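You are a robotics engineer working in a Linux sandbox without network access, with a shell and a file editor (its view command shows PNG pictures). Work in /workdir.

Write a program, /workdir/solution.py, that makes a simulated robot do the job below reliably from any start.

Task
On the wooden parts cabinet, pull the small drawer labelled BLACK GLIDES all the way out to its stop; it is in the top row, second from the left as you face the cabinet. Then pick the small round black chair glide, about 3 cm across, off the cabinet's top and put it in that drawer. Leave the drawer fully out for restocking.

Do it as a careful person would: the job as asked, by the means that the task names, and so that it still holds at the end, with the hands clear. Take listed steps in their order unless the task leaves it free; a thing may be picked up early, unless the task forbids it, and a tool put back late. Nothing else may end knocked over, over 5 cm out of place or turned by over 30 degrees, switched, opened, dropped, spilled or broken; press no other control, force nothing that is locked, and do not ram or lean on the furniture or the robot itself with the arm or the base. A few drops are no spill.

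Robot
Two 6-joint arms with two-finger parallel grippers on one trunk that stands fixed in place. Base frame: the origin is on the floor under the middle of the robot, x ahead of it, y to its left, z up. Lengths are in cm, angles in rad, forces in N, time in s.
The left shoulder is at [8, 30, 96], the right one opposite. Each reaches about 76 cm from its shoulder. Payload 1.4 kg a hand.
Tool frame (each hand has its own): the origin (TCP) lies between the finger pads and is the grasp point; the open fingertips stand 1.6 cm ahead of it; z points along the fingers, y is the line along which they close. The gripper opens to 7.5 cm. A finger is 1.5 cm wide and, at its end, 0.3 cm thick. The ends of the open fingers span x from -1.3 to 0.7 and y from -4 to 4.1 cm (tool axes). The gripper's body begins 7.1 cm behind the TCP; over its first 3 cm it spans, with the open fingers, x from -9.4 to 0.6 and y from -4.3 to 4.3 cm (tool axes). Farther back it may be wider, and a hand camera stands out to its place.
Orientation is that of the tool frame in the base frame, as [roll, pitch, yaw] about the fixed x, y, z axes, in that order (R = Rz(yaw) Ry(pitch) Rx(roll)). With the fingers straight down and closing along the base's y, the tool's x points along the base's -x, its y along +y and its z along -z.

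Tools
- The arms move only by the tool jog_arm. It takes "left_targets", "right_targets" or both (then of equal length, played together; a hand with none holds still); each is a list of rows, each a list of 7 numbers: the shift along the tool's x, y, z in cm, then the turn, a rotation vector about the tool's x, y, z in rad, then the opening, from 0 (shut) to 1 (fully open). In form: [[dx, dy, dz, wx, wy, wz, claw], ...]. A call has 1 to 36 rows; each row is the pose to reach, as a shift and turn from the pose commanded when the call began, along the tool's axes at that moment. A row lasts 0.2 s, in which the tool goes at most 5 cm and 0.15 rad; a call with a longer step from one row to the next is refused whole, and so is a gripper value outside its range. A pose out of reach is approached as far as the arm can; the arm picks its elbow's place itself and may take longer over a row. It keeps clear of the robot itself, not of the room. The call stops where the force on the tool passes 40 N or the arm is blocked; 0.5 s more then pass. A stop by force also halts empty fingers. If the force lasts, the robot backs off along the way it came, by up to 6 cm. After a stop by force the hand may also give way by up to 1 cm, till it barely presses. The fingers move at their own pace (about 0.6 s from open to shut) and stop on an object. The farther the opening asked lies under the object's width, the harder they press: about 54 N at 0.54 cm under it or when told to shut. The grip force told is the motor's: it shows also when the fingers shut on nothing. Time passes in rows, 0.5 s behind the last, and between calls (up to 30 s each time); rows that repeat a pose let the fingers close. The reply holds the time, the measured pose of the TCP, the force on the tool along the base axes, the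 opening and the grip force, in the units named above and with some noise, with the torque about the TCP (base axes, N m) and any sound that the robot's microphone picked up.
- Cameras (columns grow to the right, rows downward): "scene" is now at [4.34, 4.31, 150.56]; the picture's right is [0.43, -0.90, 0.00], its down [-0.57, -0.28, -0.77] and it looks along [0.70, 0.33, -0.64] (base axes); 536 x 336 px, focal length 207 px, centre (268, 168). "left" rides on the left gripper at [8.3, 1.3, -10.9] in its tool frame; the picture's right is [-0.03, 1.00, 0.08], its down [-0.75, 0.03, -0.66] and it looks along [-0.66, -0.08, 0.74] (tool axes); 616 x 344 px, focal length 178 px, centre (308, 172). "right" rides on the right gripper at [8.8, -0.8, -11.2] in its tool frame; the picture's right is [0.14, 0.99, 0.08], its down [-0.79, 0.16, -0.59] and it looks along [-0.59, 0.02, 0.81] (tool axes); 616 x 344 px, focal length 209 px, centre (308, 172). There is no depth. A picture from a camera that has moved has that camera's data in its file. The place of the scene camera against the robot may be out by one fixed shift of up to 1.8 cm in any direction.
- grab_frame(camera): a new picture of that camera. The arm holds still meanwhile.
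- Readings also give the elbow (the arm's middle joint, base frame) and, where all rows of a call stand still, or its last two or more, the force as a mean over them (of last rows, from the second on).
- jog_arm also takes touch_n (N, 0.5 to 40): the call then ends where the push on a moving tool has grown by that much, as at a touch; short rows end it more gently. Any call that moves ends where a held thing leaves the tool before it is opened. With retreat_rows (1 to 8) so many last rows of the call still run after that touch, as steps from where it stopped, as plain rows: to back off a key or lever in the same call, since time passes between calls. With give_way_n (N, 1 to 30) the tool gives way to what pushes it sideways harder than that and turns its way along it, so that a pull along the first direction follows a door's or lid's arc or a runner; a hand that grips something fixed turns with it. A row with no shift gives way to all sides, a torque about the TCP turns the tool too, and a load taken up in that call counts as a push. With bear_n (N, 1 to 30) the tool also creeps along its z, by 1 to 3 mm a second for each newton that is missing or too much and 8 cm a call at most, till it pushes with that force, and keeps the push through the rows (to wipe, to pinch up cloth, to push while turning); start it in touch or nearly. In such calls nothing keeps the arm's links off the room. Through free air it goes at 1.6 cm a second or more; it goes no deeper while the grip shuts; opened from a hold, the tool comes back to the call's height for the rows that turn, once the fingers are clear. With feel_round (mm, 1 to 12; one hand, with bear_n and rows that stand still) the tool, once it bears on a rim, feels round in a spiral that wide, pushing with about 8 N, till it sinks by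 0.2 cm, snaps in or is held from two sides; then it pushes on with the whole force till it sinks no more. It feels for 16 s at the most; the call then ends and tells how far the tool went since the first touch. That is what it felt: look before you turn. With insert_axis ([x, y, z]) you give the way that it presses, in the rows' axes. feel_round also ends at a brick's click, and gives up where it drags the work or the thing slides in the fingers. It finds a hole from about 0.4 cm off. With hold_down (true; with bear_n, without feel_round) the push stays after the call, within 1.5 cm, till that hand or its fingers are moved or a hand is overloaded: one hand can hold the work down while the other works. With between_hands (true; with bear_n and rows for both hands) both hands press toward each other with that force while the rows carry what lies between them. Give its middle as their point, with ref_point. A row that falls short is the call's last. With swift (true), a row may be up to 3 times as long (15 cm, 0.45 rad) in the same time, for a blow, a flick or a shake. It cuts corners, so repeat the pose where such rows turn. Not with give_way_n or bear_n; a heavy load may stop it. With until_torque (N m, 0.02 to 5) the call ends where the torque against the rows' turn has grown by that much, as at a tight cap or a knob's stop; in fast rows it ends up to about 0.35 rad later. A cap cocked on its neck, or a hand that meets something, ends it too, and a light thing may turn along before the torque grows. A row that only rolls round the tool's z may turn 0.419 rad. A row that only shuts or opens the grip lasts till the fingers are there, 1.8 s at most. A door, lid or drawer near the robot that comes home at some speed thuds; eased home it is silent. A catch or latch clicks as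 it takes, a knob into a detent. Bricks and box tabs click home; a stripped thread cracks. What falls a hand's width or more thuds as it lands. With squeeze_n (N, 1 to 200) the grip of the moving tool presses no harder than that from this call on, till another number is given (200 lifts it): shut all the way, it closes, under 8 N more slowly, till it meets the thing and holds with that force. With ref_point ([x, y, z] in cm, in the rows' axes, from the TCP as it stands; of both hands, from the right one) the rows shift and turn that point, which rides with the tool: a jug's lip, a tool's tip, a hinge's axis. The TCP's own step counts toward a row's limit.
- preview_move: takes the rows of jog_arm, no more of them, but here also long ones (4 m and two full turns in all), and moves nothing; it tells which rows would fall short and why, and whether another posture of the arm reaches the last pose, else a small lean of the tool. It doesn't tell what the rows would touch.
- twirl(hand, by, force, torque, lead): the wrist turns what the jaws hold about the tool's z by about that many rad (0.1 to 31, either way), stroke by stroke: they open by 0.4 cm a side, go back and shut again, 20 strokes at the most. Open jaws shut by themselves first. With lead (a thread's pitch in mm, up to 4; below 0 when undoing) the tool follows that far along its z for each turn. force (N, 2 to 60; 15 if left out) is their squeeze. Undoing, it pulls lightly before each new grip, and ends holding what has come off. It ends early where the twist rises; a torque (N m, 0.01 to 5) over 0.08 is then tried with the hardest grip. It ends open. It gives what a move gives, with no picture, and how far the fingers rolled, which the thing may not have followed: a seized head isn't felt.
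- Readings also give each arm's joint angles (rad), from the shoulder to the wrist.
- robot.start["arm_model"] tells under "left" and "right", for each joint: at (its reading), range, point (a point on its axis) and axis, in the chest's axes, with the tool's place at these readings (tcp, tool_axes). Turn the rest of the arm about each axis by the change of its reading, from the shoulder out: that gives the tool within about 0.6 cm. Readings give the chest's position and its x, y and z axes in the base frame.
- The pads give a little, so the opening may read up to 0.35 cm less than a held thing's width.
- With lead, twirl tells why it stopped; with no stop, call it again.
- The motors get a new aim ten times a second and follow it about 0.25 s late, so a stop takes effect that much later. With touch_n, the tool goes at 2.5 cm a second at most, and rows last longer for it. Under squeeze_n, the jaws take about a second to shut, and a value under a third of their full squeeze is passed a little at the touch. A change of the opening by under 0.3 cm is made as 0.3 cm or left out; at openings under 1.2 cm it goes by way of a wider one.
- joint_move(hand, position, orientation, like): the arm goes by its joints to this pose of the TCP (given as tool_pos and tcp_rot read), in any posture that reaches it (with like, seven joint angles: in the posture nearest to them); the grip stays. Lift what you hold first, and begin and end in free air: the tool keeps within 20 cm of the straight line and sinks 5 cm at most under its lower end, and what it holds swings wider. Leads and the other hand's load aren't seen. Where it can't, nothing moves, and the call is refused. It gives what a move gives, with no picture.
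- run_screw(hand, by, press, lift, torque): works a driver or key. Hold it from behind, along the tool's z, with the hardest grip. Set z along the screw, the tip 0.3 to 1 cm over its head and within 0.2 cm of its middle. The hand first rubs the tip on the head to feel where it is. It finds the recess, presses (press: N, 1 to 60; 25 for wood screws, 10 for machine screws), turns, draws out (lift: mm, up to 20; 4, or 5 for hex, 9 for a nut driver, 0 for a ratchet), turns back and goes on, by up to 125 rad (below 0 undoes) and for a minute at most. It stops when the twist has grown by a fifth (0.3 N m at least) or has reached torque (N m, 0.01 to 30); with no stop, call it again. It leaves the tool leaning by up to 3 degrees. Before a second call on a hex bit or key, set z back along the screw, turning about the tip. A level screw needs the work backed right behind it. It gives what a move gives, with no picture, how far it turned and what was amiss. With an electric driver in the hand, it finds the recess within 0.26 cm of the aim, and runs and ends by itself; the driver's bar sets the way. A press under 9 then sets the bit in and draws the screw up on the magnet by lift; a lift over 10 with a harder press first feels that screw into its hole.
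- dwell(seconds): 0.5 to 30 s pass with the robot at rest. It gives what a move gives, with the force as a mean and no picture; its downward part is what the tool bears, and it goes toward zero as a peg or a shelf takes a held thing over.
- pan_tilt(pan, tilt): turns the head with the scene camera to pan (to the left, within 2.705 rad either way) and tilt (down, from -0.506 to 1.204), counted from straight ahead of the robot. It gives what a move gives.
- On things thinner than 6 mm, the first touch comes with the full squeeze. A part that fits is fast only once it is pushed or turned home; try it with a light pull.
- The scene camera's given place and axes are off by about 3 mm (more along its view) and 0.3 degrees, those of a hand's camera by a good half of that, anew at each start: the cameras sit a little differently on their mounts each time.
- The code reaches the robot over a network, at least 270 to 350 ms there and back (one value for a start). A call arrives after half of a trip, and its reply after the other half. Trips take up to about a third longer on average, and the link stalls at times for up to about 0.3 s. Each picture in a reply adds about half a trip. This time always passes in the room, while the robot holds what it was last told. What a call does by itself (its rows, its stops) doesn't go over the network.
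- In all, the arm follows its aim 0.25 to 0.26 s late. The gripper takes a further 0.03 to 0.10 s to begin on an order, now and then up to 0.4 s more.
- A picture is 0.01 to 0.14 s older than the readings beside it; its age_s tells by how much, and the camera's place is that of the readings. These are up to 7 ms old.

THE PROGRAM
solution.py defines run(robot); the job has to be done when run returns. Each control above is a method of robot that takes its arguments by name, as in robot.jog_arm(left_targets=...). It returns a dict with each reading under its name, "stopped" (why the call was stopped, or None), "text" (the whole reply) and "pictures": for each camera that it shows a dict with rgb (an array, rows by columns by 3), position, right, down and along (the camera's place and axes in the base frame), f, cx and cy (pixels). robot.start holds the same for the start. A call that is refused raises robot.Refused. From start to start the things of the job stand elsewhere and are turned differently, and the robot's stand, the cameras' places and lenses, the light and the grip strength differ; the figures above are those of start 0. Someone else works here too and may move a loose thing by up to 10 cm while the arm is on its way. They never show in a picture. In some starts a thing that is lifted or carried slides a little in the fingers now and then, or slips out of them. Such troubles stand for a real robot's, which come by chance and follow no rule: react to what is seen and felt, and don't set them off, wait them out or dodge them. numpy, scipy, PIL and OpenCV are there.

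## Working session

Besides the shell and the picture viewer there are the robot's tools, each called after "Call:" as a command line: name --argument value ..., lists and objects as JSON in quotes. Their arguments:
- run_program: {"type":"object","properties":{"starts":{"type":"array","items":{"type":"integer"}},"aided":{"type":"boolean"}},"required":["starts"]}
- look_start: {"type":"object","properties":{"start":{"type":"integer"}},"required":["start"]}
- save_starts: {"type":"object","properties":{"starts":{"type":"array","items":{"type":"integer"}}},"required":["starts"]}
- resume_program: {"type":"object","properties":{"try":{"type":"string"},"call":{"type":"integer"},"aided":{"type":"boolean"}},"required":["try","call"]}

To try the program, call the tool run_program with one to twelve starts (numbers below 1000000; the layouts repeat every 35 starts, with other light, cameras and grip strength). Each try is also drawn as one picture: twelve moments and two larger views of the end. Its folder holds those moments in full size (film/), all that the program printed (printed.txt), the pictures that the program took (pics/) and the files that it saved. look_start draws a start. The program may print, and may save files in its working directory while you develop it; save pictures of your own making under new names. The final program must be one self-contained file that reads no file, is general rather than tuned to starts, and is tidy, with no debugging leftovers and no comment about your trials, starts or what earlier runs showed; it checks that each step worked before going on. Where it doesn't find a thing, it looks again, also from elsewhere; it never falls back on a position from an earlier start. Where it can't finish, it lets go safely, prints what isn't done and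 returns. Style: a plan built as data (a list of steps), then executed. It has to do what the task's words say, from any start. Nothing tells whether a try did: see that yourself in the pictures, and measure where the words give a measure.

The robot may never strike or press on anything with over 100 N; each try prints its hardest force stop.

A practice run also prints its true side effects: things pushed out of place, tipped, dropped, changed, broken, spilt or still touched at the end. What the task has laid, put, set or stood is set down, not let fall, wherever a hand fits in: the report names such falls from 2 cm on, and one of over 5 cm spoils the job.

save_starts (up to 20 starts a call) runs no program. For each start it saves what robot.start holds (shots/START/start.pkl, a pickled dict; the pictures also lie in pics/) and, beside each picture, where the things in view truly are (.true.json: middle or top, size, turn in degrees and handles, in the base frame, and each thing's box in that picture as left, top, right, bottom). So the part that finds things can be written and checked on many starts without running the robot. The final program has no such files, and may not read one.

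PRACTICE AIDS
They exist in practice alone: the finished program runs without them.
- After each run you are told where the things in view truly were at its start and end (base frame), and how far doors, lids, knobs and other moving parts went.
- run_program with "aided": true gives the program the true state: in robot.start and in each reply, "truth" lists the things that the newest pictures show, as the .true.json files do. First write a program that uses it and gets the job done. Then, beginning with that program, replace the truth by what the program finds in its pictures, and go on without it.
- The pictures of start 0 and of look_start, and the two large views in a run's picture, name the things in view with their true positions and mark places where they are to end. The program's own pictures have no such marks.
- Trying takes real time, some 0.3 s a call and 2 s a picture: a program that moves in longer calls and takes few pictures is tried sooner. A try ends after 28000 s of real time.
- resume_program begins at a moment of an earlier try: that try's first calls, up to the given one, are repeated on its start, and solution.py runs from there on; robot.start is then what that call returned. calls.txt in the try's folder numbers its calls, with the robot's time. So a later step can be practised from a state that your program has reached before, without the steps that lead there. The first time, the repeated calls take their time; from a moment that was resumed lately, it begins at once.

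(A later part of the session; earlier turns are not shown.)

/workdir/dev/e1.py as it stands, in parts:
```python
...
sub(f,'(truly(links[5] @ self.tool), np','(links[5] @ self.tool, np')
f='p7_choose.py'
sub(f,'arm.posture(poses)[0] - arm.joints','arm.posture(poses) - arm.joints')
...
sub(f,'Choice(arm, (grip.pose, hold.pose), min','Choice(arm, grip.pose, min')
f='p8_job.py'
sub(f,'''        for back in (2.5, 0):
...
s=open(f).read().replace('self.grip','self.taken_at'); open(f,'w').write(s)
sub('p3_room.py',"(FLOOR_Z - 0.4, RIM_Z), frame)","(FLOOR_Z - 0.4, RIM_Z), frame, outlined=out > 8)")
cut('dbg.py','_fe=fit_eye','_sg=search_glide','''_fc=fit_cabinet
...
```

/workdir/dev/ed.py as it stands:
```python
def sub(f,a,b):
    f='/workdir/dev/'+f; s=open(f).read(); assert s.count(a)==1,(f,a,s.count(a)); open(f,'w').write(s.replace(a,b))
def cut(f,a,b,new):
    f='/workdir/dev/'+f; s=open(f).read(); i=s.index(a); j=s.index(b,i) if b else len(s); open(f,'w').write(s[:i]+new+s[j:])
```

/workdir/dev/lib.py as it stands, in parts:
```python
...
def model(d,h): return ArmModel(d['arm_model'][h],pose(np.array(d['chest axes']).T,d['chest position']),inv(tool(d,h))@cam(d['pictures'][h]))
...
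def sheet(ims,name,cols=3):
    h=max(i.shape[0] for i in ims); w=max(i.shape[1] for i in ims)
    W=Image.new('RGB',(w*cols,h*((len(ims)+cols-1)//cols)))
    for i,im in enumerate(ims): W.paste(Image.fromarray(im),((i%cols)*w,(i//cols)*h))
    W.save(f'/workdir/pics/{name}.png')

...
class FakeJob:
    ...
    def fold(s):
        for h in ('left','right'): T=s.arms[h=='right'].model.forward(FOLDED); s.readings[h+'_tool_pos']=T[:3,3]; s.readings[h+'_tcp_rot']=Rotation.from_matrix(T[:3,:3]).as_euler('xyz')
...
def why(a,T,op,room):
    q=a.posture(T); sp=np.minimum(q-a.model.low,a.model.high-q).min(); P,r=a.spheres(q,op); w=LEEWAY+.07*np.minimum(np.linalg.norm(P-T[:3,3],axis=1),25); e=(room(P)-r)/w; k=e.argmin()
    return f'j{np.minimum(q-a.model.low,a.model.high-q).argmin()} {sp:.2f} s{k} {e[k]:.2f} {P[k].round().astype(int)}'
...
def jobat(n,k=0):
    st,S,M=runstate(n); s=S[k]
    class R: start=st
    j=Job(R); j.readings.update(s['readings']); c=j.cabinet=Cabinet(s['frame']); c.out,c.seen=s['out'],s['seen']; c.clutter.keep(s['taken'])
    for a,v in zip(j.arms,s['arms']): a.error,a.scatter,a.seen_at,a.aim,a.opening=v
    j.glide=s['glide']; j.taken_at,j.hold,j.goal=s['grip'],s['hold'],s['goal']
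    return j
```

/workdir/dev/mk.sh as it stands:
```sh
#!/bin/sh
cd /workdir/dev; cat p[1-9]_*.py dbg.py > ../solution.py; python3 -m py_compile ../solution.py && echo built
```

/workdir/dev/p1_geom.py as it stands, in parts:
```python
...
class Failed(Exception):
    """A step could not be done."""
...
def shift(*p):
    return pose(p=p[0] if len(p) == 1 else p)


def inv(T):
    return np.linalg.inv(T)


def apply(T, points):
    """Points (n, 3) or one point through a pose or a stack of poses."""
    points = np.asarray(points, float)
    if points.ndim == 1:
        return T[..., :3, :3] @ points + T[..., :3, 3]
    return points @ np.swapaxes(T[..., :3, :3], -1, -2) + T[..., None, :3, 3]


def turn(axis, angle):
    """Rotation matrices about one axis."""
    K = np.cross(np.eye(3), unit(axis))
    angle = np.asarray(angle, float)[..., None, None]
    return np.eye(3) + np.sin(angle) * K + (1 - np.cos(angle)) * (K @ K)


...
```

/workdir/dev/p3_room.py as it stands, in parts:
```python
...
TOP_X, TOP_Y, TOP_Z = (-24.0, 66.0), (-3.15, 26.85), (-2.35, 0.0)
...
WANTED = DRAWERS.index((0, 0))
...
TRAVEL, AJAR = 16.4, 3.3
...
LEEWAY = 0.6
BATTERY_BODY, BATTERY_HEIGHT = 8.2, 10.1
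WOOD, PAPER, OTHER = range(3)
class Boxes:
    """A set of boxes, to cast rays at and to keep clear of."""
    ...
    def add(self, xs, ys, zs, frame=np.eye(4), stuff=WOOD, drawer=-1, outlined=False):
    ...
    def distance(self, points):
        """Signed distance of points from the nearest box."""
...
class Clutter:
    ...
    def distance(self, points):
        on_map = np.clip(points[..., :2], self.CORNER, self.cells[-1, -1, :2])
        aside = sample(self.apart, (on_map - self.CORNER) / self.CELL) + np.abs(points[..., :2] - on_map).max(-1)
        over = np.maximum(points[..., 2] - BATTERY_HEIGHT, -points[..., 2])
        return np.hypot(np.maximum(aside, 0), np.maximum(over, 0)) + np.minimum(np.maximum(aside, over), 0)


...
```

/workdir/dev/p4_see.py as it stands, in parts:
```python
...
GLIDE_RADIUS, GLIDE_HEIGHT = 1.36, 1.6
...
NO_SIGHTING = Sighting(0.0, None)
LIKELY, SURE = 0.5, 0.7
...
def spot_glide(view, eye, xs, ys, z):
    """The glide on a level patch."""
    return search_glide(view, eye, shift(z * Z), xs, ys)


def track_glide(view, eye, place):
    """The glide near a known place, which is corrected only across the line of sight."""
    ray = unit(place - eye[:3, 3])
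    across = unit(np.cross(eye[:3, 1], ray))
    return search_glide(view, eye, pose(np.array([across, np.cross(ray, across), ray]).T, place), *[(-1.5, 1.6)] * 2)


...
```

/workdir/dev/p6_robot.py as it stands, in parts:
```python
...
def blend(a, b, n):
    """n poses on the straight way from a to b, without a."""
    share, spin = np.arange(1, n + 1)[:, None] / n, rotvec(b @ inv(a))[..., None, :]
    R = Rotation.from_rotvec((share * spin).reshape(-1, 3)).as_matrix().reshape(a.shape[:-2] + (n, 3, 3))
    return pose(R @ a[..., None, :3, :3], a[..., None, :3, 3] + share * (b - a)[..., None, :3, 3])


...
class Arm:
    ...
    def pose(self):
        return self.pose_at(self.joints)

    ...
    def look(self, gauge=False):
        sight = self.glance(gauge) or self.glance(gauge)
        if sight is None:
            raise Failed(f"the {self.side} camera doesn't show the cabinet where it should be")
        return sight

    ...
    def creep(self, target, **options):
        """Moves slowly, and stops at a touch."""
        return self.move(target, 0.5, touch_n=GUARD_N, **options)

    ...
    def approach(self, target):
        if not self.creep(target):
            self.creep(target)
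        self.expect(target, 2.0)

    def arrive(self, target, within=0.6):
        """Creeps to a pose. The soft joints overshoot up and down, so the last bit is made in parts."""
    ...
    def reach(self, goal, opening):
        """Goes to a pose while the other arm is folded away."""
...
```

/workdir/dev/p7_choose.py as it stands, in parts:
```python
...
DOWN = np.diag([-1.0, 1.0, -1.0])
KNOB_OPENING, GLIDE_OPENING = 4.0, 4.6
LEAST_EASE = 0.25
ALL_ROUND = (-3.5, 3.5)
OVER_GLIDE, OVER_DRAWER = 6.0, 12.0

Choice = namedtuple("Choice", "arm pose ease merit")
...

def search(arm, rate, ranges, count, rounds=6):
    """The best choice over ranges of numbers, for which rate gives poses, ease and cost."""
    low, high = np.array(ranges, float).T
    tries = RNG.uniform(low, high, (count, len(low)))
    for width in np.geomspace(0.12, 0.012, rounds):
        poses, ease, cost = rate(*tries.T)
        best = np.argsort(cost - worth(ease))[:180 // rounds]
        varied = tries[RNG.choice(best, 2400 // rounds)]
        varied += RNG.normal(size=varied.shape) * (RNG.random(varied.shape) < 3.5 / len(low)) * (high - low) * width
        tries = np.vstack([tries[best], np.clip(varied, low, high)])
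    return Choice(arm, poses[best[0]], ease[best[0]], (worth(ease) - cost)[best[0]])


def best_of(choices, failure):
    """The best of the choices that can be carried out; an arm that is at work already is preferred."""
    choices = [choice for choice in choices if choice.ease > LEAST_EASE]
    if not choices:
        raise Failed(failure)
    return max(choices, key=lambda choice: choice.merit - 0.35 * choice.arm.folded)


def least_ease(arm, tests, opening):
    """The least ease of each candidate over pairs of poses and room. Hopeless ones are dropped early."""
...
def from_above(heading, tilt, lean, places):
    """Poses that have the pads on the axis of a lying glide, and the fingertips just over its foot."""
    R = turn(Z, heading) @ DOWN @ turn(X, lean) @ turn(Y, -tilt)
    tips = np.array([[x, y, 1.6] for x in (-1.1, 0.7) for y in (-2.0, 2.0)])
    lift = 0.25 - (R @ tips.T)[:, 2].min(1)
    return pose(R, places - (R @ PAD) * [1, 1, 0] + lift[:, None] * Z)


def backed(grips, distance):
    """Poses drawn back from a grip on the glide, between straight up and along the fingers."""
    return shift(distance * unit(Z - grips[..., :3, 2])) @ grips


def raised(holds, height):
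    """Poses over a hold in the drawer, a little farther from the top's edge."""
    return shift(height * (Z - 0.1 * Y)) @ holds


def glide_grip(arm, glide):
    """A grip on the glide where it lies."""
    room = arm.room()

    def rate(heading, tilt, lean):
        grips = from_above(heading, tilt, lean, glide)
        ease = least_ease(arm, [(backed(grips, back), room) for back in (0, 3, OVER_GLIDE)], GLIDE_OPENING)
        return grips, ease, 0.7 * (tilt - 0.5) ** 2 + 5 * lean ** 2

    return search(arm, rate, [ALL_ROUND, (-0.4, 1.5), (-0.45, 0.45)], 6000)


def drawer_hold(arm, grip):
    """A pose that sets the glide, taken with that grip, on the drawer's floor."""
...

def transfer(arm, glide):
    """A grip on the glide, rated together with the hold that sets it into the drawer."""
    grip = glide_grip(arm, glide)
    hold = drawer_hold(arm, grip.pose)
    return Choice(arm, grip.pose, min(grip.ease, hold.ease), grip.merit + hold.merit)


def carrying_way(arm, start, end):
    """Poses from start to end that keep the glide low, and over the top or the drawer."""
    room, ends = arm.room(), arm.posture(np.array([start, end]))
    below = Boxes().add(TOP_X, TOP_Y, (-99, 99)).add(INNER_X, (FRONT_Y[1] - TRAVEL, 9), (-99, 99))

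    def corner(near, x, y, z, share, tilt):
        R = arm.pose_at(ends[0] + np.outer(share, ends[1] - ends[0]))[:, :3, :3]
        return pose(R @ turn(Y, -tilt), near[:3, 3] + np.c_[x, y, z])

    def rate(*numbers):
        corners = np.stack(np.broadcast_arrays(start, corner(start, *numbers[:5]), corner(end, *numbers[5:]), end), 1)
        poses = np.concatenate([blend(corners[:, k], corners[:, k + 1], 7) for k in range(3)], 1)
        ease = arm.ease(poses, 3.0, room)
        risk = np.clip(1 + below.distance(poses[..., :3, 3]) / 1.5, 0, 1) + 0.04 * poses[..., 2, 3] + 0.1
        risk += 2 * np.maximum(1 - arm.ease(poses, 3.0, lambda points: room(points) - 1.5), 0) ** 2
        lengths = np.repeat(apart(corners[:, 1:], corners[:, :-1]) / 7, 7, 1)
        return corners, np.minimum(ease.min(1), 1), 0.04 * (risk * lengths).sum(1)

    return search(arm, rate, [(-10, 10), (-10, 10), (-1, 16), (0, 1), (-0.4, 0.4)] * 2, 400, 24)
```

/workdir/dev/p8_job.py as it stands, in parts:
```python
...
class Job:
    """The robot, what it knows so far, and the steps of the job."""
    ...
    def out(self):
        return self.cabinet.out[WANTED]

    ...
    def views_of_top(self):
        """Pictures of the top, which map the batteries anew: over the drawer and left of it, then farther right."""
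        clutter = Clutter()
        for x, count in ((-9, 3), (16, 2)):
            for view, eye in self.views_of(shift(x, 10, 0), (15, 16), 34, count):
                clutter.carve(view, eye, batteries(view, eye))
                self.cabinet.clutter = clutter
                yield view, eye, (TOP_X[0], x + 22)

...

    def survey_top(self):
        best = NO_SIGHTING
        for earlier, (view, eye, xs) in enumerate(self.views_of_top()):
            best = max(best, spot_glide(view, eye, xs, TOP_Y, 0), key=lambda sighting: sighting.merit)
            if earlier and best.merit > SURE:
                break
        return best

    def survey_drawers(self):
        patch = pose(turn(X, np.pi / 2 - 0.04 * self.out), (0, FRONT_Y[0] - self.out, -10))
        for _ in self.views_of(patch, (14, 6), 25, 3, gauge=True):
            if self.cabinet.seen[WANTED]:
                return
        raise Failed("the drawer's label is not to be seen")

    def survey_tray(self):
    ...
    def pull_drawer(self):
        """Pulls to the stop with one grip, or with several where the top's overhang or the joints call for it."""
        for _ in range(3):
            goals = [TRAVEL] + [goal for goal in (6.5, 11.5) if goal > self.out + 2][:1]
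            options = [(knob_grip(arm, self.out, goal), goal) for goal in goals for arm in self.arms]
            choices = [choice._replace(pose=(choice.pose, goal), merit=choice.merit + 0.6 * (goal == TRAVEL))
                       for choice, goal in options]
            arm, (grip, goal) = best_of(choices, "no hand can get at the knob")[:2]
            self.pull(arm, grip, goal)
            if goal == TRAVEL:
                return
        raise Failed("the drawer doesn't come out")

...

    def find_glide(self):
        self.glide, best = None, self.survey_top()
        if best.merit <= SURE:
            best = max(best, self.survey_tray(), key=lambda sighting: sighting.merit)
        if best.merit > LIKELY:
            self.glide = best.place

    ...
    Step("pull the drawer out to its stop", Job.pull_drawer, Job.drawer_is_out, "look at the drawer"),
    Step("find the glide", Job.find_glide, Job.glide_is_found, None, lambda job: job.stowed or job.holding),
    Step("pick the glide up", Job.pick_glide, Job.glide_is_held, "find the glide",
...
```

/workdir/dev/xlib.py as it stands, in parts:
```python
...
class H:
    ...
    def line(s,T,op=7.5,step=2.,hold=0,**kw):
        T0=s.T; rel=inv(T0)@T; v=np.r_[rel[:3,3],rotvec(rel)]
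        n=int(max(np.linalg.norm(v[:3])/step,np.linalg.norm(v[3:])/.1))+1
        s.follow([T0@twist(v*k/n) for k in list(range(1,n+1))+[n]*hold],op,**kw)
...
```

View /workdir/pics/a.png

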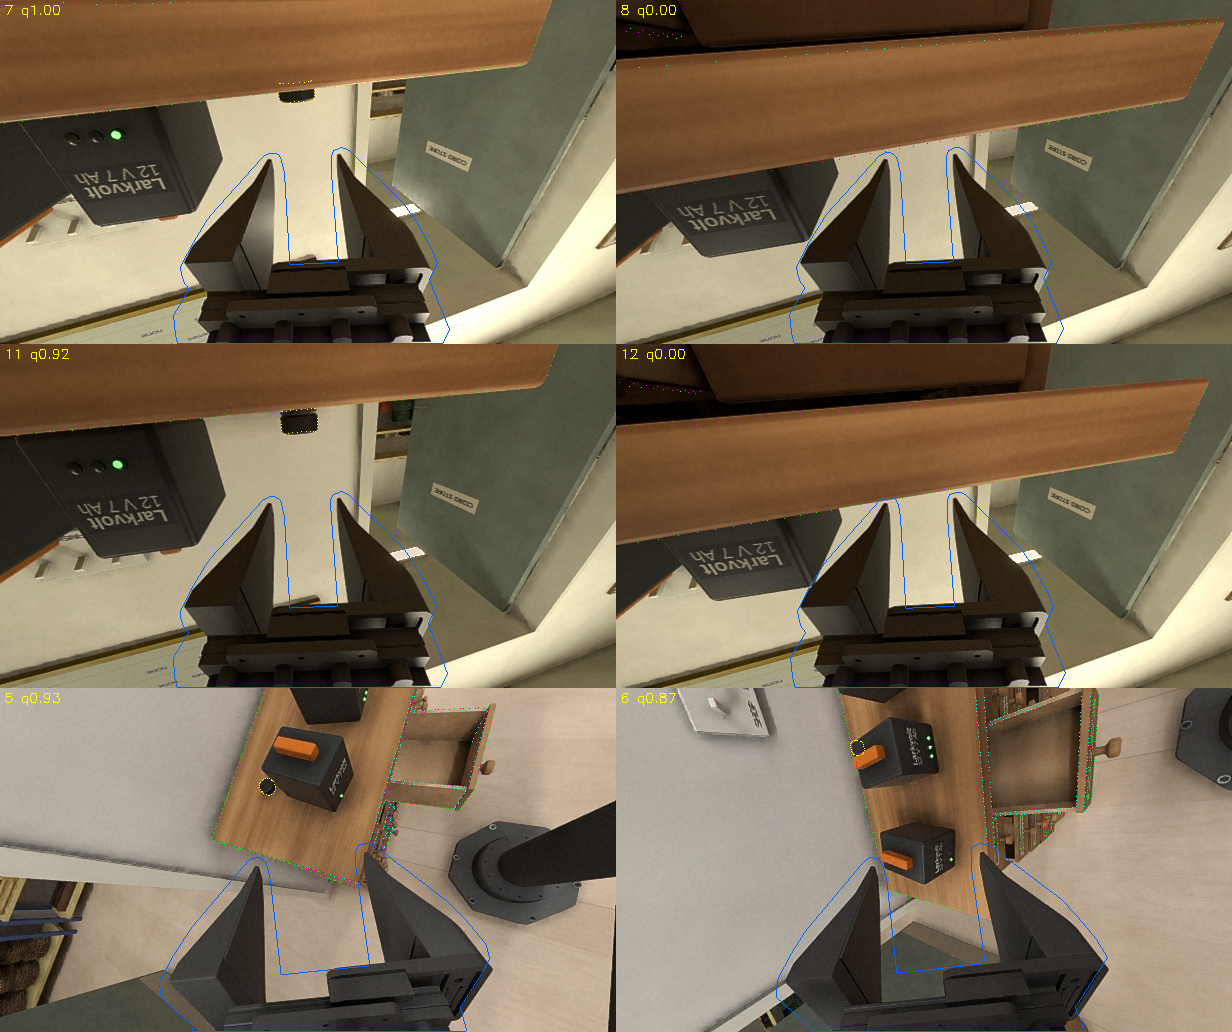

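```bash
cd /workdir/dev && for r in 015_start2 015_start4 016_start2 018_start8 018_start10 019_start24; do echo -n "$r: "; grep "GLIDE" ../runs/$r/log.txt | awk '$5>0.72 && $4 ~ /,0\]/ {printf "%s ",$4}' | cut -c1-110; echo; done
cat > t32.py <<'EOF'
from lib import *
j=jobat('019_start15',0); a=j.arms[0]; c=j.cabinet.clutter
print('shoulder',apply(inv(j.cabinet.frame),a.model.point[0]).round())
print('    '+' '.join(f'{x:5d}' for x in range(-22,6,3)))
for y in range(23,4,-3):
    print(f'{y:3d}',' '.join(' ####' if c.distance(np.array([[x,y,1.]]))[0]<1.3 else f'{glide_grip(a,np.array([x,y,0.])).ease:5.2f}' for x in range(-22,6,3)))
EOF
time python3 t32.py
```

```text
015_start2: 
015_start4: 
016_start2: [-10.25,4.14,0] [-10.35,4.21,0] [-10.28,4.13,0] [-10.23,4.18,0] [-10.27,4.17,0] [-10.19,4.24,0] 

018_start8: [-21.18,3.52,0] [-21.32,3.51,0] [-12.99,-0.35,0] [-13.06,-0.22,0] 

018_start10: [-8.47,11.42,0] [0.44,15.35,0] [0.62,15.28,0] 

019_start24: [-14.48,25.76,0] [-14.77,26.06,0] [-16.41,19.51,0] [-16.26,19.59,0] 

shoulder [-23. -48.  -4.]
      -22   -19   -16   -13   -10    -7    -4    -1     2     5
 23  1.17  1.03  0.52 -0.69 -2.15 -2.15 -2.15 -2.15 -2.15 -2.15
 20  1.20  1.16  0.94 -0.01 -0.99 -1.30 -1.24 -1.22 -2.15 -2.15
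 17  1.22  1.19  1.13  0.33 -1.23 -1.85 -0.90 -0.98 -1.93 -2.01
 14  1.25  1.23  1.19 -1.10 -2.02 -1.81 -0.67 -0.74  ####  ####
 11  1.31  1.22  1.21  ####  ####  #### -0.38 -0.77  ####  ####
  8  1.31  1.22  0.83  ####  ####  ####  0.29 -0.34  ####  ####
  5  1.30  1.20  1.07  ####  ####  ####  0.83  0.76  ####  ####
real	0m13.460s
user	0m13.781s
sys	0m0.201s
```

```bash
cd /workdir/dev && cat t15.py; nproc; cat >> p7_choose.py <<'EOF'
def nudge(pusher, picker, glide):
    """The start and end of a stroke with shut fingers that slides the glide toward where the picker can grip it."""
    room, picker_room, clutter = pusher.room(), picker.room(), pusher.job.cabinet.clutter
    top = Boxes().add(TOP_X, TOP_Y, (-99, 99))

    def round_glide(points):
        return np.minimum(room(points), np.linalg.norm(points - glide - GLIDE_HEIGHT / 2 * Z, axis=-1) - 1.9)

    def rate(bearing, length, run_up, heading, tilt, roll, *grip_angles):
        way = turn(Z, bearing)[:, :, 0]
        R = turn(Z, heading) @ DOWN @ turn(Y, -tilt) @ turn(Z, roll)
        tip = pose(R, glide + 0.3 * Z + np.outer(0.9 * np.abs(R[:, 2, 0]), Z)) @ shift(0.2, 0, -1.6)
        start, end, last = (shift((along[:, None] - GLIDE_RADIUS - 0.4) * way) @ tip
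                            for along in (-run_up, np.minimum(length, STROKE), length))
        ease = least_ease(pusher, [(backed(start, back), round_glide) for back in (0, 3, OVER_GLIDE)]
                          + [(end, room), (last, room)], 0)
        track = glide + (length[:, None] * way)[:, None] * np.linspace(0.2, 1, 7)[:, None]
        ease = np.minimum(ease, np.minimum(clutter.distance(track + Z) - 1, -top.distance(track) - 2).min(1))
        grips = from_above(*grip_angles, track[:, -1])
        tests = [(backed(grips, back), picker_room) for back in (0, OVER_GLIDE)]
        ease = np.minimum(ease, 1) + np.minimum(least_ease(picker, tests, GLIDE_OPENING) - 0.8, 0)
        return np.stack([start, end], 1), ease, 0.05 * length + 0.1 * run_up + 0.2 * tilt ** 2

    strokes = [ALL_ROUND, (2.5, 16), (0.8, 3), ALL_ROUND, (0, 1.5), (-2.2, 2.2)]
    return search(pusher, rate, strokes + GRIP_ANGLES, 12000, 12, 9000)


EOF
python3 - <<'EOF'
from ed import *
f='p7_choose.py'
sub(f,'def search(arm, rate, ranges, count, rounds=6):','def search(arm, rate, ranges, count, rounds=6, more=2400):')
sub(f,'2400 // rounds','more // rounds')
sub(f,'[ALL_ROUND, (-0.4, 1.5), (-0.45, 0.45)], 6000','GRIP_ANGLES, 6000')
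sub(f,'OVER_GLIDE, OVER_DRAWER = 6.0, 12.0\n','GRIP_ANGLES = [ALL_ROUND, (-0.4, 1.5), (-0.45, 0.45)]\nOVER_GLIDE, OVER_DRAWER, STROKE = 6.0, 12.0, 4.0\n')
EOF
```

```text
from lib import *
def ang(T): return f'({np.degrees(np.arctan2(-T[0,1],T[1,1])):.0f},{np.degrees(np.arcsin(-T[2,0])):.0f},{np.degrees(np.arcsin(T[2,1])):.0f})'
for s in eval(sys.argv[1]):
    j=FakeJob(s); t0=time.time(); o=f'{s}'; j.fold()
    def top(ch): 
        c=max(ch,key=lambda c:c.merit); return c,f'{c.arm.side[0]} {c.ease:.2f}/{c.merit:.1f}'
    o+=' V '+top([viewpoint(a,shift(-9,10,0),(15,16),34) for a in j.arms])[1]; j.clutter()
    o+=' F '+top([viewpoint(a,pose(turn(X,np.pi/2),(0,2,-10)),(14,6),25) for a in j.arms])[1]
    th=load(s)[1]; Ci=inv(j.cabinet.frame)
    for t in th.values():
        if t.get('moves')=='slides':
            p=apply(Ci,t['handles'][0]); k=(round(p[0]/14),round((p[2]+8.27)/-8.5))
            if k in DRAWERS: k=DRAWERS.index(k); j.cabinet.out[k]=t['now']; j.cabinet.seen[k]=True
    out=j.cabinet.out[WANTED]
    for y0,y1 in ((out,16.4),(out,6.5),(6,16.4)): o+=' K '+top([knob_grip(a,y0,y1) for a in j.arms])[1]
    j.cabinet.out[WANTED]=TRAVEL
    if j.g is not None:
        c,t=top([glide_grip(a,Glide(j.g[:3]*[1,1,0],1.35)) for a in j.arms]); o+=' G '+t+ang(c.pose)
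        if c.ease>0:
            h,t=top([drawer_hold(c.arm,c.pose)]); o+=' D '+t+ang(h.pose)
            w,t=top([carrying_way(c.arm,backed(c.pose,3),raised(h.pose,12))]); o+=' C '+t+f' h{w.pose[:,2,3].max():.0f}'
    print(o,round(time.time()-t0),flush=True)
2
```

```bash
cd /workdir/dev && cat > t33.py <<'EOF'
from lib import *
from multiprocessing import Pool
def one(s):
    j=FakeJob(s); j.fold(); j.clutter(); j.cabinet.out[WANTED]=TRAVEL; j.cabinet.seen[:]=True; r=np.random.default_rng(s); c=j.cabinet.clutter
    if j.g is None: return f'{s} no glide'
    o=f'{s} hold '+' '.join(f'{drawer_hold(a,pose(DOWN)).ease:.1f}' for a in j.arms)
    for k in range(5):
        while True:
            g=j.g[:3]*[1,1,0]+(k>0)*r.uniform(5,10)*turn(Z,r.uniform(0,7))[:,0]
            if k==0 or -22<g[0] and -1<g[1]<25 and c.distance(g[None]+Z)[0]>1.5: break
        ch=[transfer(a,g) for a in j.arms]; e=max(x.ease for x in ch); o+=f' | {e:.1f}'
        if e<.4:
            o+=f' {g[:2].round().astype(int)} d{min(np.linalg.norm(apply(j.cabinet.frame,g)[:2]-a.model.point[0][:2]) for a in j.arms):.0f} N '+','.join(f'{nudge(a,b,g).ease:.1f}' for a in j.arms for b in j.arms)
    return o
with Pool(2) as p:
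    for o in p.imap(one,range(35)): print(o,flush=True)
EOF
OMP_NUM_THREADS=1 OPENBLAS_NUM_THREADS=1 timeout 560 python3 t33.py
```

```text
0 hold 1.2 0.0 | 1.2 | 1.2 | 1.2 | 1.2 | 1.2
1 hold 1.3 -2.1 | 1.2 | 0.2 [-5 12] d60 N 0.7,-2.0,-2.1,-2.1 | 1.2 | 1.2 | 1.2
2 hold 0.3 0.9 | 0.9 | 0.3 [-3 10] d69 N 1.0,1.0,0.5,-2.1 | 0.9 | 0.3 [-6 11] d67 N 1.0,1.0,0.4,-2.1 | 0.3 [-9 11] d65 N 1.0,1.0,0.5,-0.2
3 hold 1.3 1.3 | 1.2 | 1.2 | 1.2 | 0.6 | -0.9 [-7 14] d66 N -0.4,-0.5,-2.1,-2.1
4 hold 0.8 -2.1 | 0.8 | 0.7 | 0.8 | 0.8 | 0.8
5 hold 1.0 1.1 | 1.1 | 1.1 | 1.0 | 1.1 | 1.1
6 hold 1.4 1.3 | 1.2 | 1.2 | 1.2 | 1.2 | 1.2
7 hold 1.3 1.3 | 1.2 | 1.2 | 1.2 | 1.2 | 1.2
8 hold 1.4 1.3 | 1.2 | 1.2 | 1.2 | 1.2 | 1.2
9 hold 1.1 -0.5 | 1.1 | 1.2 | 0.6 | 1.2 | 0.4
10 hold 1.2 1.2 | 1.2 | 1.1 | 1.2 | 0.8 | 1.2
11 hold 1.2 1.1 | 1.2 | 1.2 | 1.2 | 1.2 | 1.1
12 hold 0.9 1.2 | 0.9 | -1.0 [-14  12] d76 N -2.1,-2.1,-0.6,-2.1 | -2.1 [-16  13] d79 N -2.1,-2.1,-2.1,-2.1 | -0.7 [-10  12] d73 N -2.1,-2.1,0.1,-1.0 | 1.2
13 hold 1.1 1.3 | 1.1 | 1.1 | 0.6 | 1.1 | 1.1
14 hold 1.3 1.3 | 1.2 | 1.2 | 1.2 | 1.2 | 1.2
15 no glide
16 hold 1.3 1.3 | 1.2 | 1.3 | 1.2 | 1.2 | 1.2
17 hold 1.3 1.4 | 1.2 | 1.2 | 1.2 | 1.2 | 1.2
18 no glide
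19 no glide
20 hold 1.3 -0.5 | 1.2 | 1.2 | 1.2 | 1.2 | 1.2
21 hold 1.3 0.0 | 1.2 | 0.9 | 0.8 | 1.1 | 1.2
22 hold 1.3 1.3 | 1.2 | 1.2 | 1.2 | 1.2 | 1.2
23 hold 1.1 -2.1 | 1.1 | 1.1 | 1.1 | 1.1 | 1.1
24 hold 1.4 0.9 | 0.6 | 1.3 | 1.2 | 1.2 | 1.2
25 hold 1.3 0.9 | 1.2 | 1.2 | 1.2 | 1.2 | -0.5 [-5 14] d60 N 0.4,0.4,-2.1,-2.1
26 hold 0.9 1.3 | 1.1 | 1.1 | 1.1 | 0.9 | 1.2
27 hold 0.7 0.8 | 1.0 | 1.1 | 1.0 | 1.1 | 1.0
28 hold 1.2 -2.1 | 1.2 | -0.0 [-7 19] d69 N -0.5,-2.9,-2.1,-5.1 | 1.2 | 0.0 [-7 21] d70 N -1.2,-3.2,-2.1,-5.1 | -0.9 [-10  14] d63 N -0.3,-3.0,-2.1,-5.1
29 hold 0.8 1.3 | 1.0 | 0.9 | 0.9 | 0.9 | 1.2
30 hold 0.9 -0.5 | 0.9 | 0.9 | 0.9 | 0.9 | 0.9
31 hold 0.3 0.4 | 0.4 | 0.5 | 0.5 | 0.2 [-14   7] d70 N 1.0,1.0,1.0,1.0 | 0.2 [-20  11] d72 N 1.0,1.0,-2.1,-2.1
32 hold 1.3 1.3 | 1.2 | 1.2 | 1.2 | 1.2 | 1.2
33 hold 1.3 1.3 | 1.2 | 1.2 | 0.8 | 1.0 | 1.2
34 hold 1.3 1.3 | 1.2 | 1.2 | 0.6 | 1.1 | 0.6
```

```bash
cd /workdir/dev && python3 - <<'EOF'
from ed import *
f='p7_choose.py'
sub(f,'''def raised(holds''','''def standoff(arm, grips):
    """Poses drawn back from a grip on the glide, so far that the camera looks over the top's edge."""
    eye_height = (grips @ arm.model.camera)[..., 2, 3:]
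    return backed(grips, np.maximum(OVER_GLIDE, 1.3 * (3 - eye_height)))


def raised(holds''')
sub(f,'''        ease = least_ease(arm, [(backed(grips, back), room) for back in (0, 3, OVER_GLIDE)], GLIDE_OPENING)
''','''        tests = [(poses, room) for poses in (grips, backed(grips, 3), standoff(arm, grips))]
''')
sub(f,'return grips, ease, 0.7','return grips, least_ease(arm, tests, GLIDE_OPENING), 0.7')
sub(f,'LEAST_EASE = 0.25','LEAST_EASE, FAIR_EASE = 0.25, 0.45')
cut(f,'def transfer(','def carrying_way','''def transfer(arm, glide):
    """A grip on the glide, rated together with the hold that sets it into the drawer, which may be tight."""
    grip = glide_grip(arm, glide)
    hold = drawer_hold(arm, grip.pose)
    return Choice(arm, grip.pose, grip.ease if hold.ease > LEAST_EASE else -1, grip.merit + hold.merit)


''')
f='p8_job.py'
sub(f,'for x, count in ((-9, 3), (16, 2)):','for x, count in ((-9, 4), (16, 2)):')
cut(f,'    def survey_top(','    def survey_drawers','''    def survey_top(self, views):
        best = NO_SIGHTING
        for count, (view, eye, xs) in enumerate(self.views_of_top(), 1):
            best = max(best, spot_glide(view, eye, xs, TOP_Y, 0), key=lambda sighting: sighting.merit)
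            if count >= views and best.merit > SURE:
                break
        return best

''')
cut(f,'    def find_glide(','        for _ in range(3):\n            self.taken_at','''    def find_glide(self, views=2):
        self.glide, best = None, self.survey_top(views)
        if best.merit <= SURE:
            best = max(best, self.survey_tray(), key=lambda sighting: sighting.merit)
        if best.merit < LIKELY:
            raise Failed("the glide is not to be seen")
        self.glide = best.place

    def choose_grip(self):
        """A hand and its grip on the glide. One that lies too awkwardly gets a closer look, and then a nudge."""
        for attempt in range(7):
            choices = [transfer(arm, self.glide) for arm in self.arms]
            if max(choice.ease for choice in choices) > FAIR_EASE or attempt and not self.nudge_glide():
                break
            self.find_glide(views=3)
        return best_of(choices, "no hand can bring the glide to the drawer")[:2]

    def nudge_glide(self):
        """Slides the glide a little over the top with shut fingers. Tells whether there was a way to."""
        pickers = [arm for arm in self.arms if drawer_hold(arm, pose(DOWN)).ease > LEAST_EASE]
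        choices = [nudge(arm, picker, self.glide) for arm in self.arms for picker in pickers]
        if not any(choice.ease > LEAST_EASE for choice in choices):
            return False
        arm, (start, end) = best_of(choices, "no hand can get at the glide")[:2]
        arm.reach(backed(start, OVER_GLIDE), 0)
        arm.look()
        arm.approach(backed(start, 3))
        arm.arrive(start, 0.8)
        for target in blend(start, end, 2):
            arm.arrive(target, 1.2)
        arm.creep(backed(blend(end, start, 4)[0], 4))
        return True

    def pick_glide(self):
        arm, planned = self.choose_grip()

        def grip_by(view, eye):
            if eye[2, 3] < 0.5:
                return self.taken_at
            merit, glide = track_glide(view, eye, self.glide)
            if merit < 0.8 * LIKELY or abs(glide[2]) > 0.8:
                arm.creep(standoff(arm, planned))
                raise Failed("the glide no longer lies where it was seen")
            return shift(glide - self.glide) @ planned

        self.taken_at = planned
        arm.reach(standoff(arm, planned), GLIDE_OPENING)
        self.taken_at = grip_by(*arm.look())
        arm.approach(backed(self.taken_at, 3.5))
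''')
sub(f,'Job.find_glide, Job.glide_is_found, None,','Job.find_glide, None, None,')
EOF
./mk.sh; python3 - <<'EOF'
import sys; sys.path.insert(0,'/workdir/dev')
from lib import *
j=jobat('019_start15',0); a=j.arms[0]
for k in range(4):
    t=time.time(); c=nudge(a,a,j.glide); print(round(c.ease,2),round(c.merit,2),c.pose[:,:3,3].round(1).tolist(),c.pose[0,:3,:3].T.round(2).tolist(),round(time.time()-t,1))
EOF
```

```text
built
-0.65 -5.98 [[-10.6, 18.5, 1.7], [-13.6, 14.0, 1.7]] [[0.89, -0.17, 0.43], [0.22, -0.67, -0.71], [0.41, 0.73, -0.55]] 1.7
-0.24 -4.59 [[-12.6, 19.2, 1.1], [-13.9, 14.2, 1.1]] [[-0.36, 0.46, -0.81], [-0.32, 0.76, 0.57], [0.88, 0.46, -0.12]] 2.1
-2.15 -11.21 [[-9.9, 18.1, 1.9], [-12.9, 16.7, 1.9]] [[-0.96, 0.27, -0.08], [0.26, 0.96, 0.09], [0.1, 0.07, -0.99]] 1.2
-0.65 -5.9 [[-7.1, 14.2, 1.4], [-13.2, 16.4, 1.4]] [[0.1, -0.29, -0.95], [-0.88, -0.48, 0.06], [-0.47, 0.83, -0.3]] 1.7
```

```bash
cd /workdir/dev && python3 - <<'EOF'
from lib import *
ims=[]
for k in range(4):
    j=jobat('019_start15',k); c=j.cabinet.clutter; im=np.uint8(np.dstack([255-c.taken*200]*3))[30:170,30:200]; im=cv2.resize(im,None,fx=2,fy=2,interpolation=0)
    px=lambda p:tuple(int(v) for v in ((np.array(p[:2])-c.CORNER)/.25-30)*2)
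    cv2.circle(im,px(j.glide),11,(255,0,0),1); b=apply(inv(j.cabinet.frame),np.array([60.9,10.7,101])); cv2.circle(im,px(b),3,(0,255,0),-1)
    a=j.arms[0]; cv2.line(im,px(j.glide),px(apply(inv(j.cabinet.frame),a.model.point[0])),(0,0,255)); ims.append(im[::-1].copy())
    g=glide_grip(a,j.glide); print(j.glide.round(1),round(g.ease,2),g.pose[:3,:3].T.round(2).tolist(),why(a,g.pose,4.6,a.room()))
sheet(ims,'a',4)
EOF
```

```text
[-11.9  17.    0. ] -0.5 [[-0.17, 0.26, -0.95], [-0.34, 0.89, 0.3], [0.92, 0.38, -0.07]] j2 0.04 s107 -0.50 [-24  14  -2]
[-11.8  17.1   0. ] -0.7 [[-0.18, -0.07, -0.98], [-0.53, 0.85, 0.03], [0.83, 0.53, -0.19]] j2 0.14 s75 -0.70 [-12  12   8]
[-11.9  17.2   0. ] -0.7 [[-0.19, -0.06, -0.98], [-0.54, 0.84, 0.06], [0.82, 0.54, -0.19]] j2 0.18 s76 -0.70 [-12  12   9]
[-11.8  17.1   0. ] -0.69 [[-0.17, -0.09, -0.98], [-0.53, 0.85, 0.01], [0.83, 0.52, -0.19]] j2 0.09 s74 -0.69 [-12  13   7]
```

View /workdir/pics/a.png

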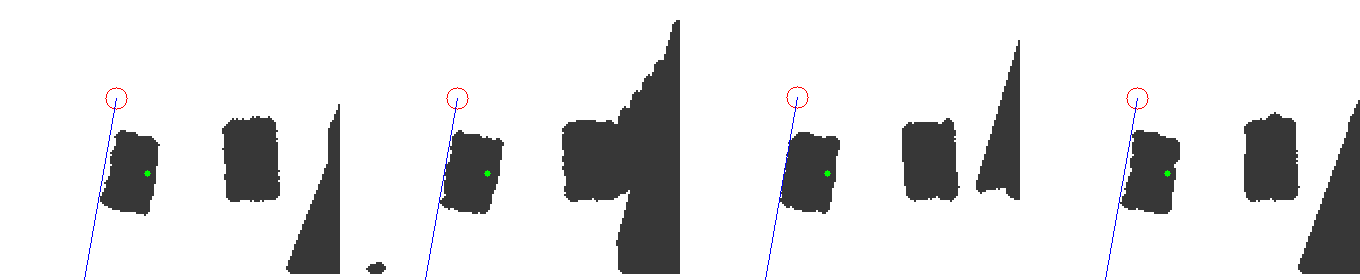

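```bash
cd /workdir/dev && cat > t34.py <<'EOF'
from lib import *
for k in range(3):
  j=jobat('019_start15',k); a=j.arms[0]; room=a.room(); glide=j.glide
  for n in (1,8):
    def rate(heading,tilt,lean,aside,short):
        grips=from_above(heading,tilt,lean,glide)
        grips=shift(apply(pose(grips[:,:3,:3]),np.zeros(3))+(aside[:,None]*grips[:,:3,1]-short[:,None]*grips[:,:3,2])*[1,1,0])@grips
        tests=[(p,room) for p in (grips,backed(grips,3),standoff(a,grips))]
        global last; last=np.c_[heading,tilt,lean,aside,short]
        return list(zip(grips,last)),least_ease(a,tests,GLIDE_OPENING),0.7*(tilt-.5)**2+5*lean**2+aside**2+short**2
    g=search(a,rate,GRIP_ANGLES+[(-.5,.5),(0,.5)],6000*n,8,3200*n); T,x=g.pose
    print(k,n,round(g.ease,2),x.round(2),T[:3,2].round(2),[why(a,P,4.6,room) for P in (T,backed(T,3),standoff(a,T))])
EOF
python3 t34.py
```

```text
0 1 -0.09 [ 0.35  1.49 -0.4  -0.19  0.5 ] [ 0.93  0.37 -0.08] ['j2 0.16 s107 -0.09 [-25  14  -1]', 'j2 0.19 s111 1.13 [-28  15  -4]', 'j2 0.01 s126 3.78 [-26 -41   4]']
0 8 0.04 [ 0.37  1.45 -0.43  0.42  0.5 ] [ 0.91  0.41 -0.11] ['j2 0.12 s107 0.04 [-25  14  -1]', 'j2 0.16 s111 1.27 [-28  15  -3]', 'j2 0.01 s126 3.81 [-26 -41   4]']
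1 1 -0.53 [ 0.43  1.46 -0.14  0.06  0.43] [ 0.9   0.43 -0.11] ['j2 0.03 s107 -0.53 [-24  12  -2]', 'j2 0.10 s111 0.74 [-27  12  -4]', 'j2 -0.15 s119 3.45 [-31  -9  18]']
1 8 -0.04 [ 0.37  1.49 -0.39  0.4   0.5 ] [ 0.92  0.39 -0.07] ['j2 0.10 s119 -0.04 [-27  -6  10]', 'j2 0.15 s119 0.82 [-28  -7  12]', 'j2 0.01 s119 3.22 [-32  -9  17]']
2 1 -0.14 [ 0.38  1.5  -0.36  0.21  0.49] [ 0.92  0.39 -0.07] ['j2 0.12 s106 -0.14 [-24  13   0]', 'j2 0.18 s111 1.14 [-28  14  -4]', 'j2 0.07 s126 3.85 [-26 -41   4]']
2 8 -0.09 [ 0.38  1.48 -0.39  0.42  0.4 ] [ 0.91  0.4  -0.09] ['j2 0.08 s107 -0.09 [-25  14  -1]', 'j2 0.14 s72 1.05 [-14  12   6]', 'j2 0.00 s126 3.76 [-26 -41   4]']
```

```bash
cd /workdir/dev && python3 - <<'EOF'
from ed import *
sub('p3_room.py','''        over = np.maximum(points[..., 2] - BATTERY_HEIGHT, -points[..., 2])
        return np.hypot(np.maximum(aside, 0), np.maximum(over, 0)) + np.minimum(np.maximum(aside, over), 0)
''','''
        def from_prism(aside, height):
            over = np.maximum(points[..., 2] - height, -points[..., 2])
            return np.hypot(np.maximum(aside, 0), np.maximum(over, 0)) + np.minimum(np.maximum(aside, over), 0)

        return np.minimum(from_prism(aside, BATTERY_BODY), from_prism(aside + HANDLE_INSET, BATTERY_HEIGHT))
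''')
sub('p3_room.py','BATTERY_BODY, BATTERY_HEIGHT = 8.2, 10.1','BATTERY_BODY, BATTERY_HEIGHT, HANDLE_INSET = 8.2, 10.1, 1.6')
EOF
python3 t34.py | grep "^. 8"; ls /workdir/runs/019_start15/film | head -20; python3 - <<'EOF'
from PIL import Image
import glob
fs=sorted(glob.glob('/workdir/runs/018_start10/film/*')); print(Image.open(fs[0]).size)
EOF
```

```text
0 8 0.03 [ 0.37  1.45 -0.42  0.4   0.5 ] [ 0.91  0.41 -0.11] ['j2 0.12 s107 0.03 [-25  14  -1]', 'j2 0.16 s111 1.26 [-28  15  -3]', 'j2 0.01 s126 3.81 [-26 -41   4]']
1 8 0.02 [ 0.36  1.49 -0.43  0.47  0.5 ] [ 0.92  0.38 -0.07] ['j2 0.10 s107 0.02 [-25  14  -1]', 'j2 0.15 s120 1.19 [-28  -3  12]', 'j2 0.01 s119 3.66 [-31  -9  17]']
2 8 -0.09 [ 0.38  1.48 -0.37  0.38  0.45] [ 0.91  0.4  -0.08] ['j2 0.09 s107 -0.09 [-25  14  -1]', 'j2 0.15 s72 1.09 [-14  12   7]', 'j2 0.01 s126 3.79 [-26 -41   4]']
00_0s.png
01_11s.png
02_34s.png
03_53s.png
04_66s.png
05_93s.png
06_106s.png
07_118s.png
08_138s.png
09_174s.png
10_199s.png
11_211s.png
(640, 400)
```

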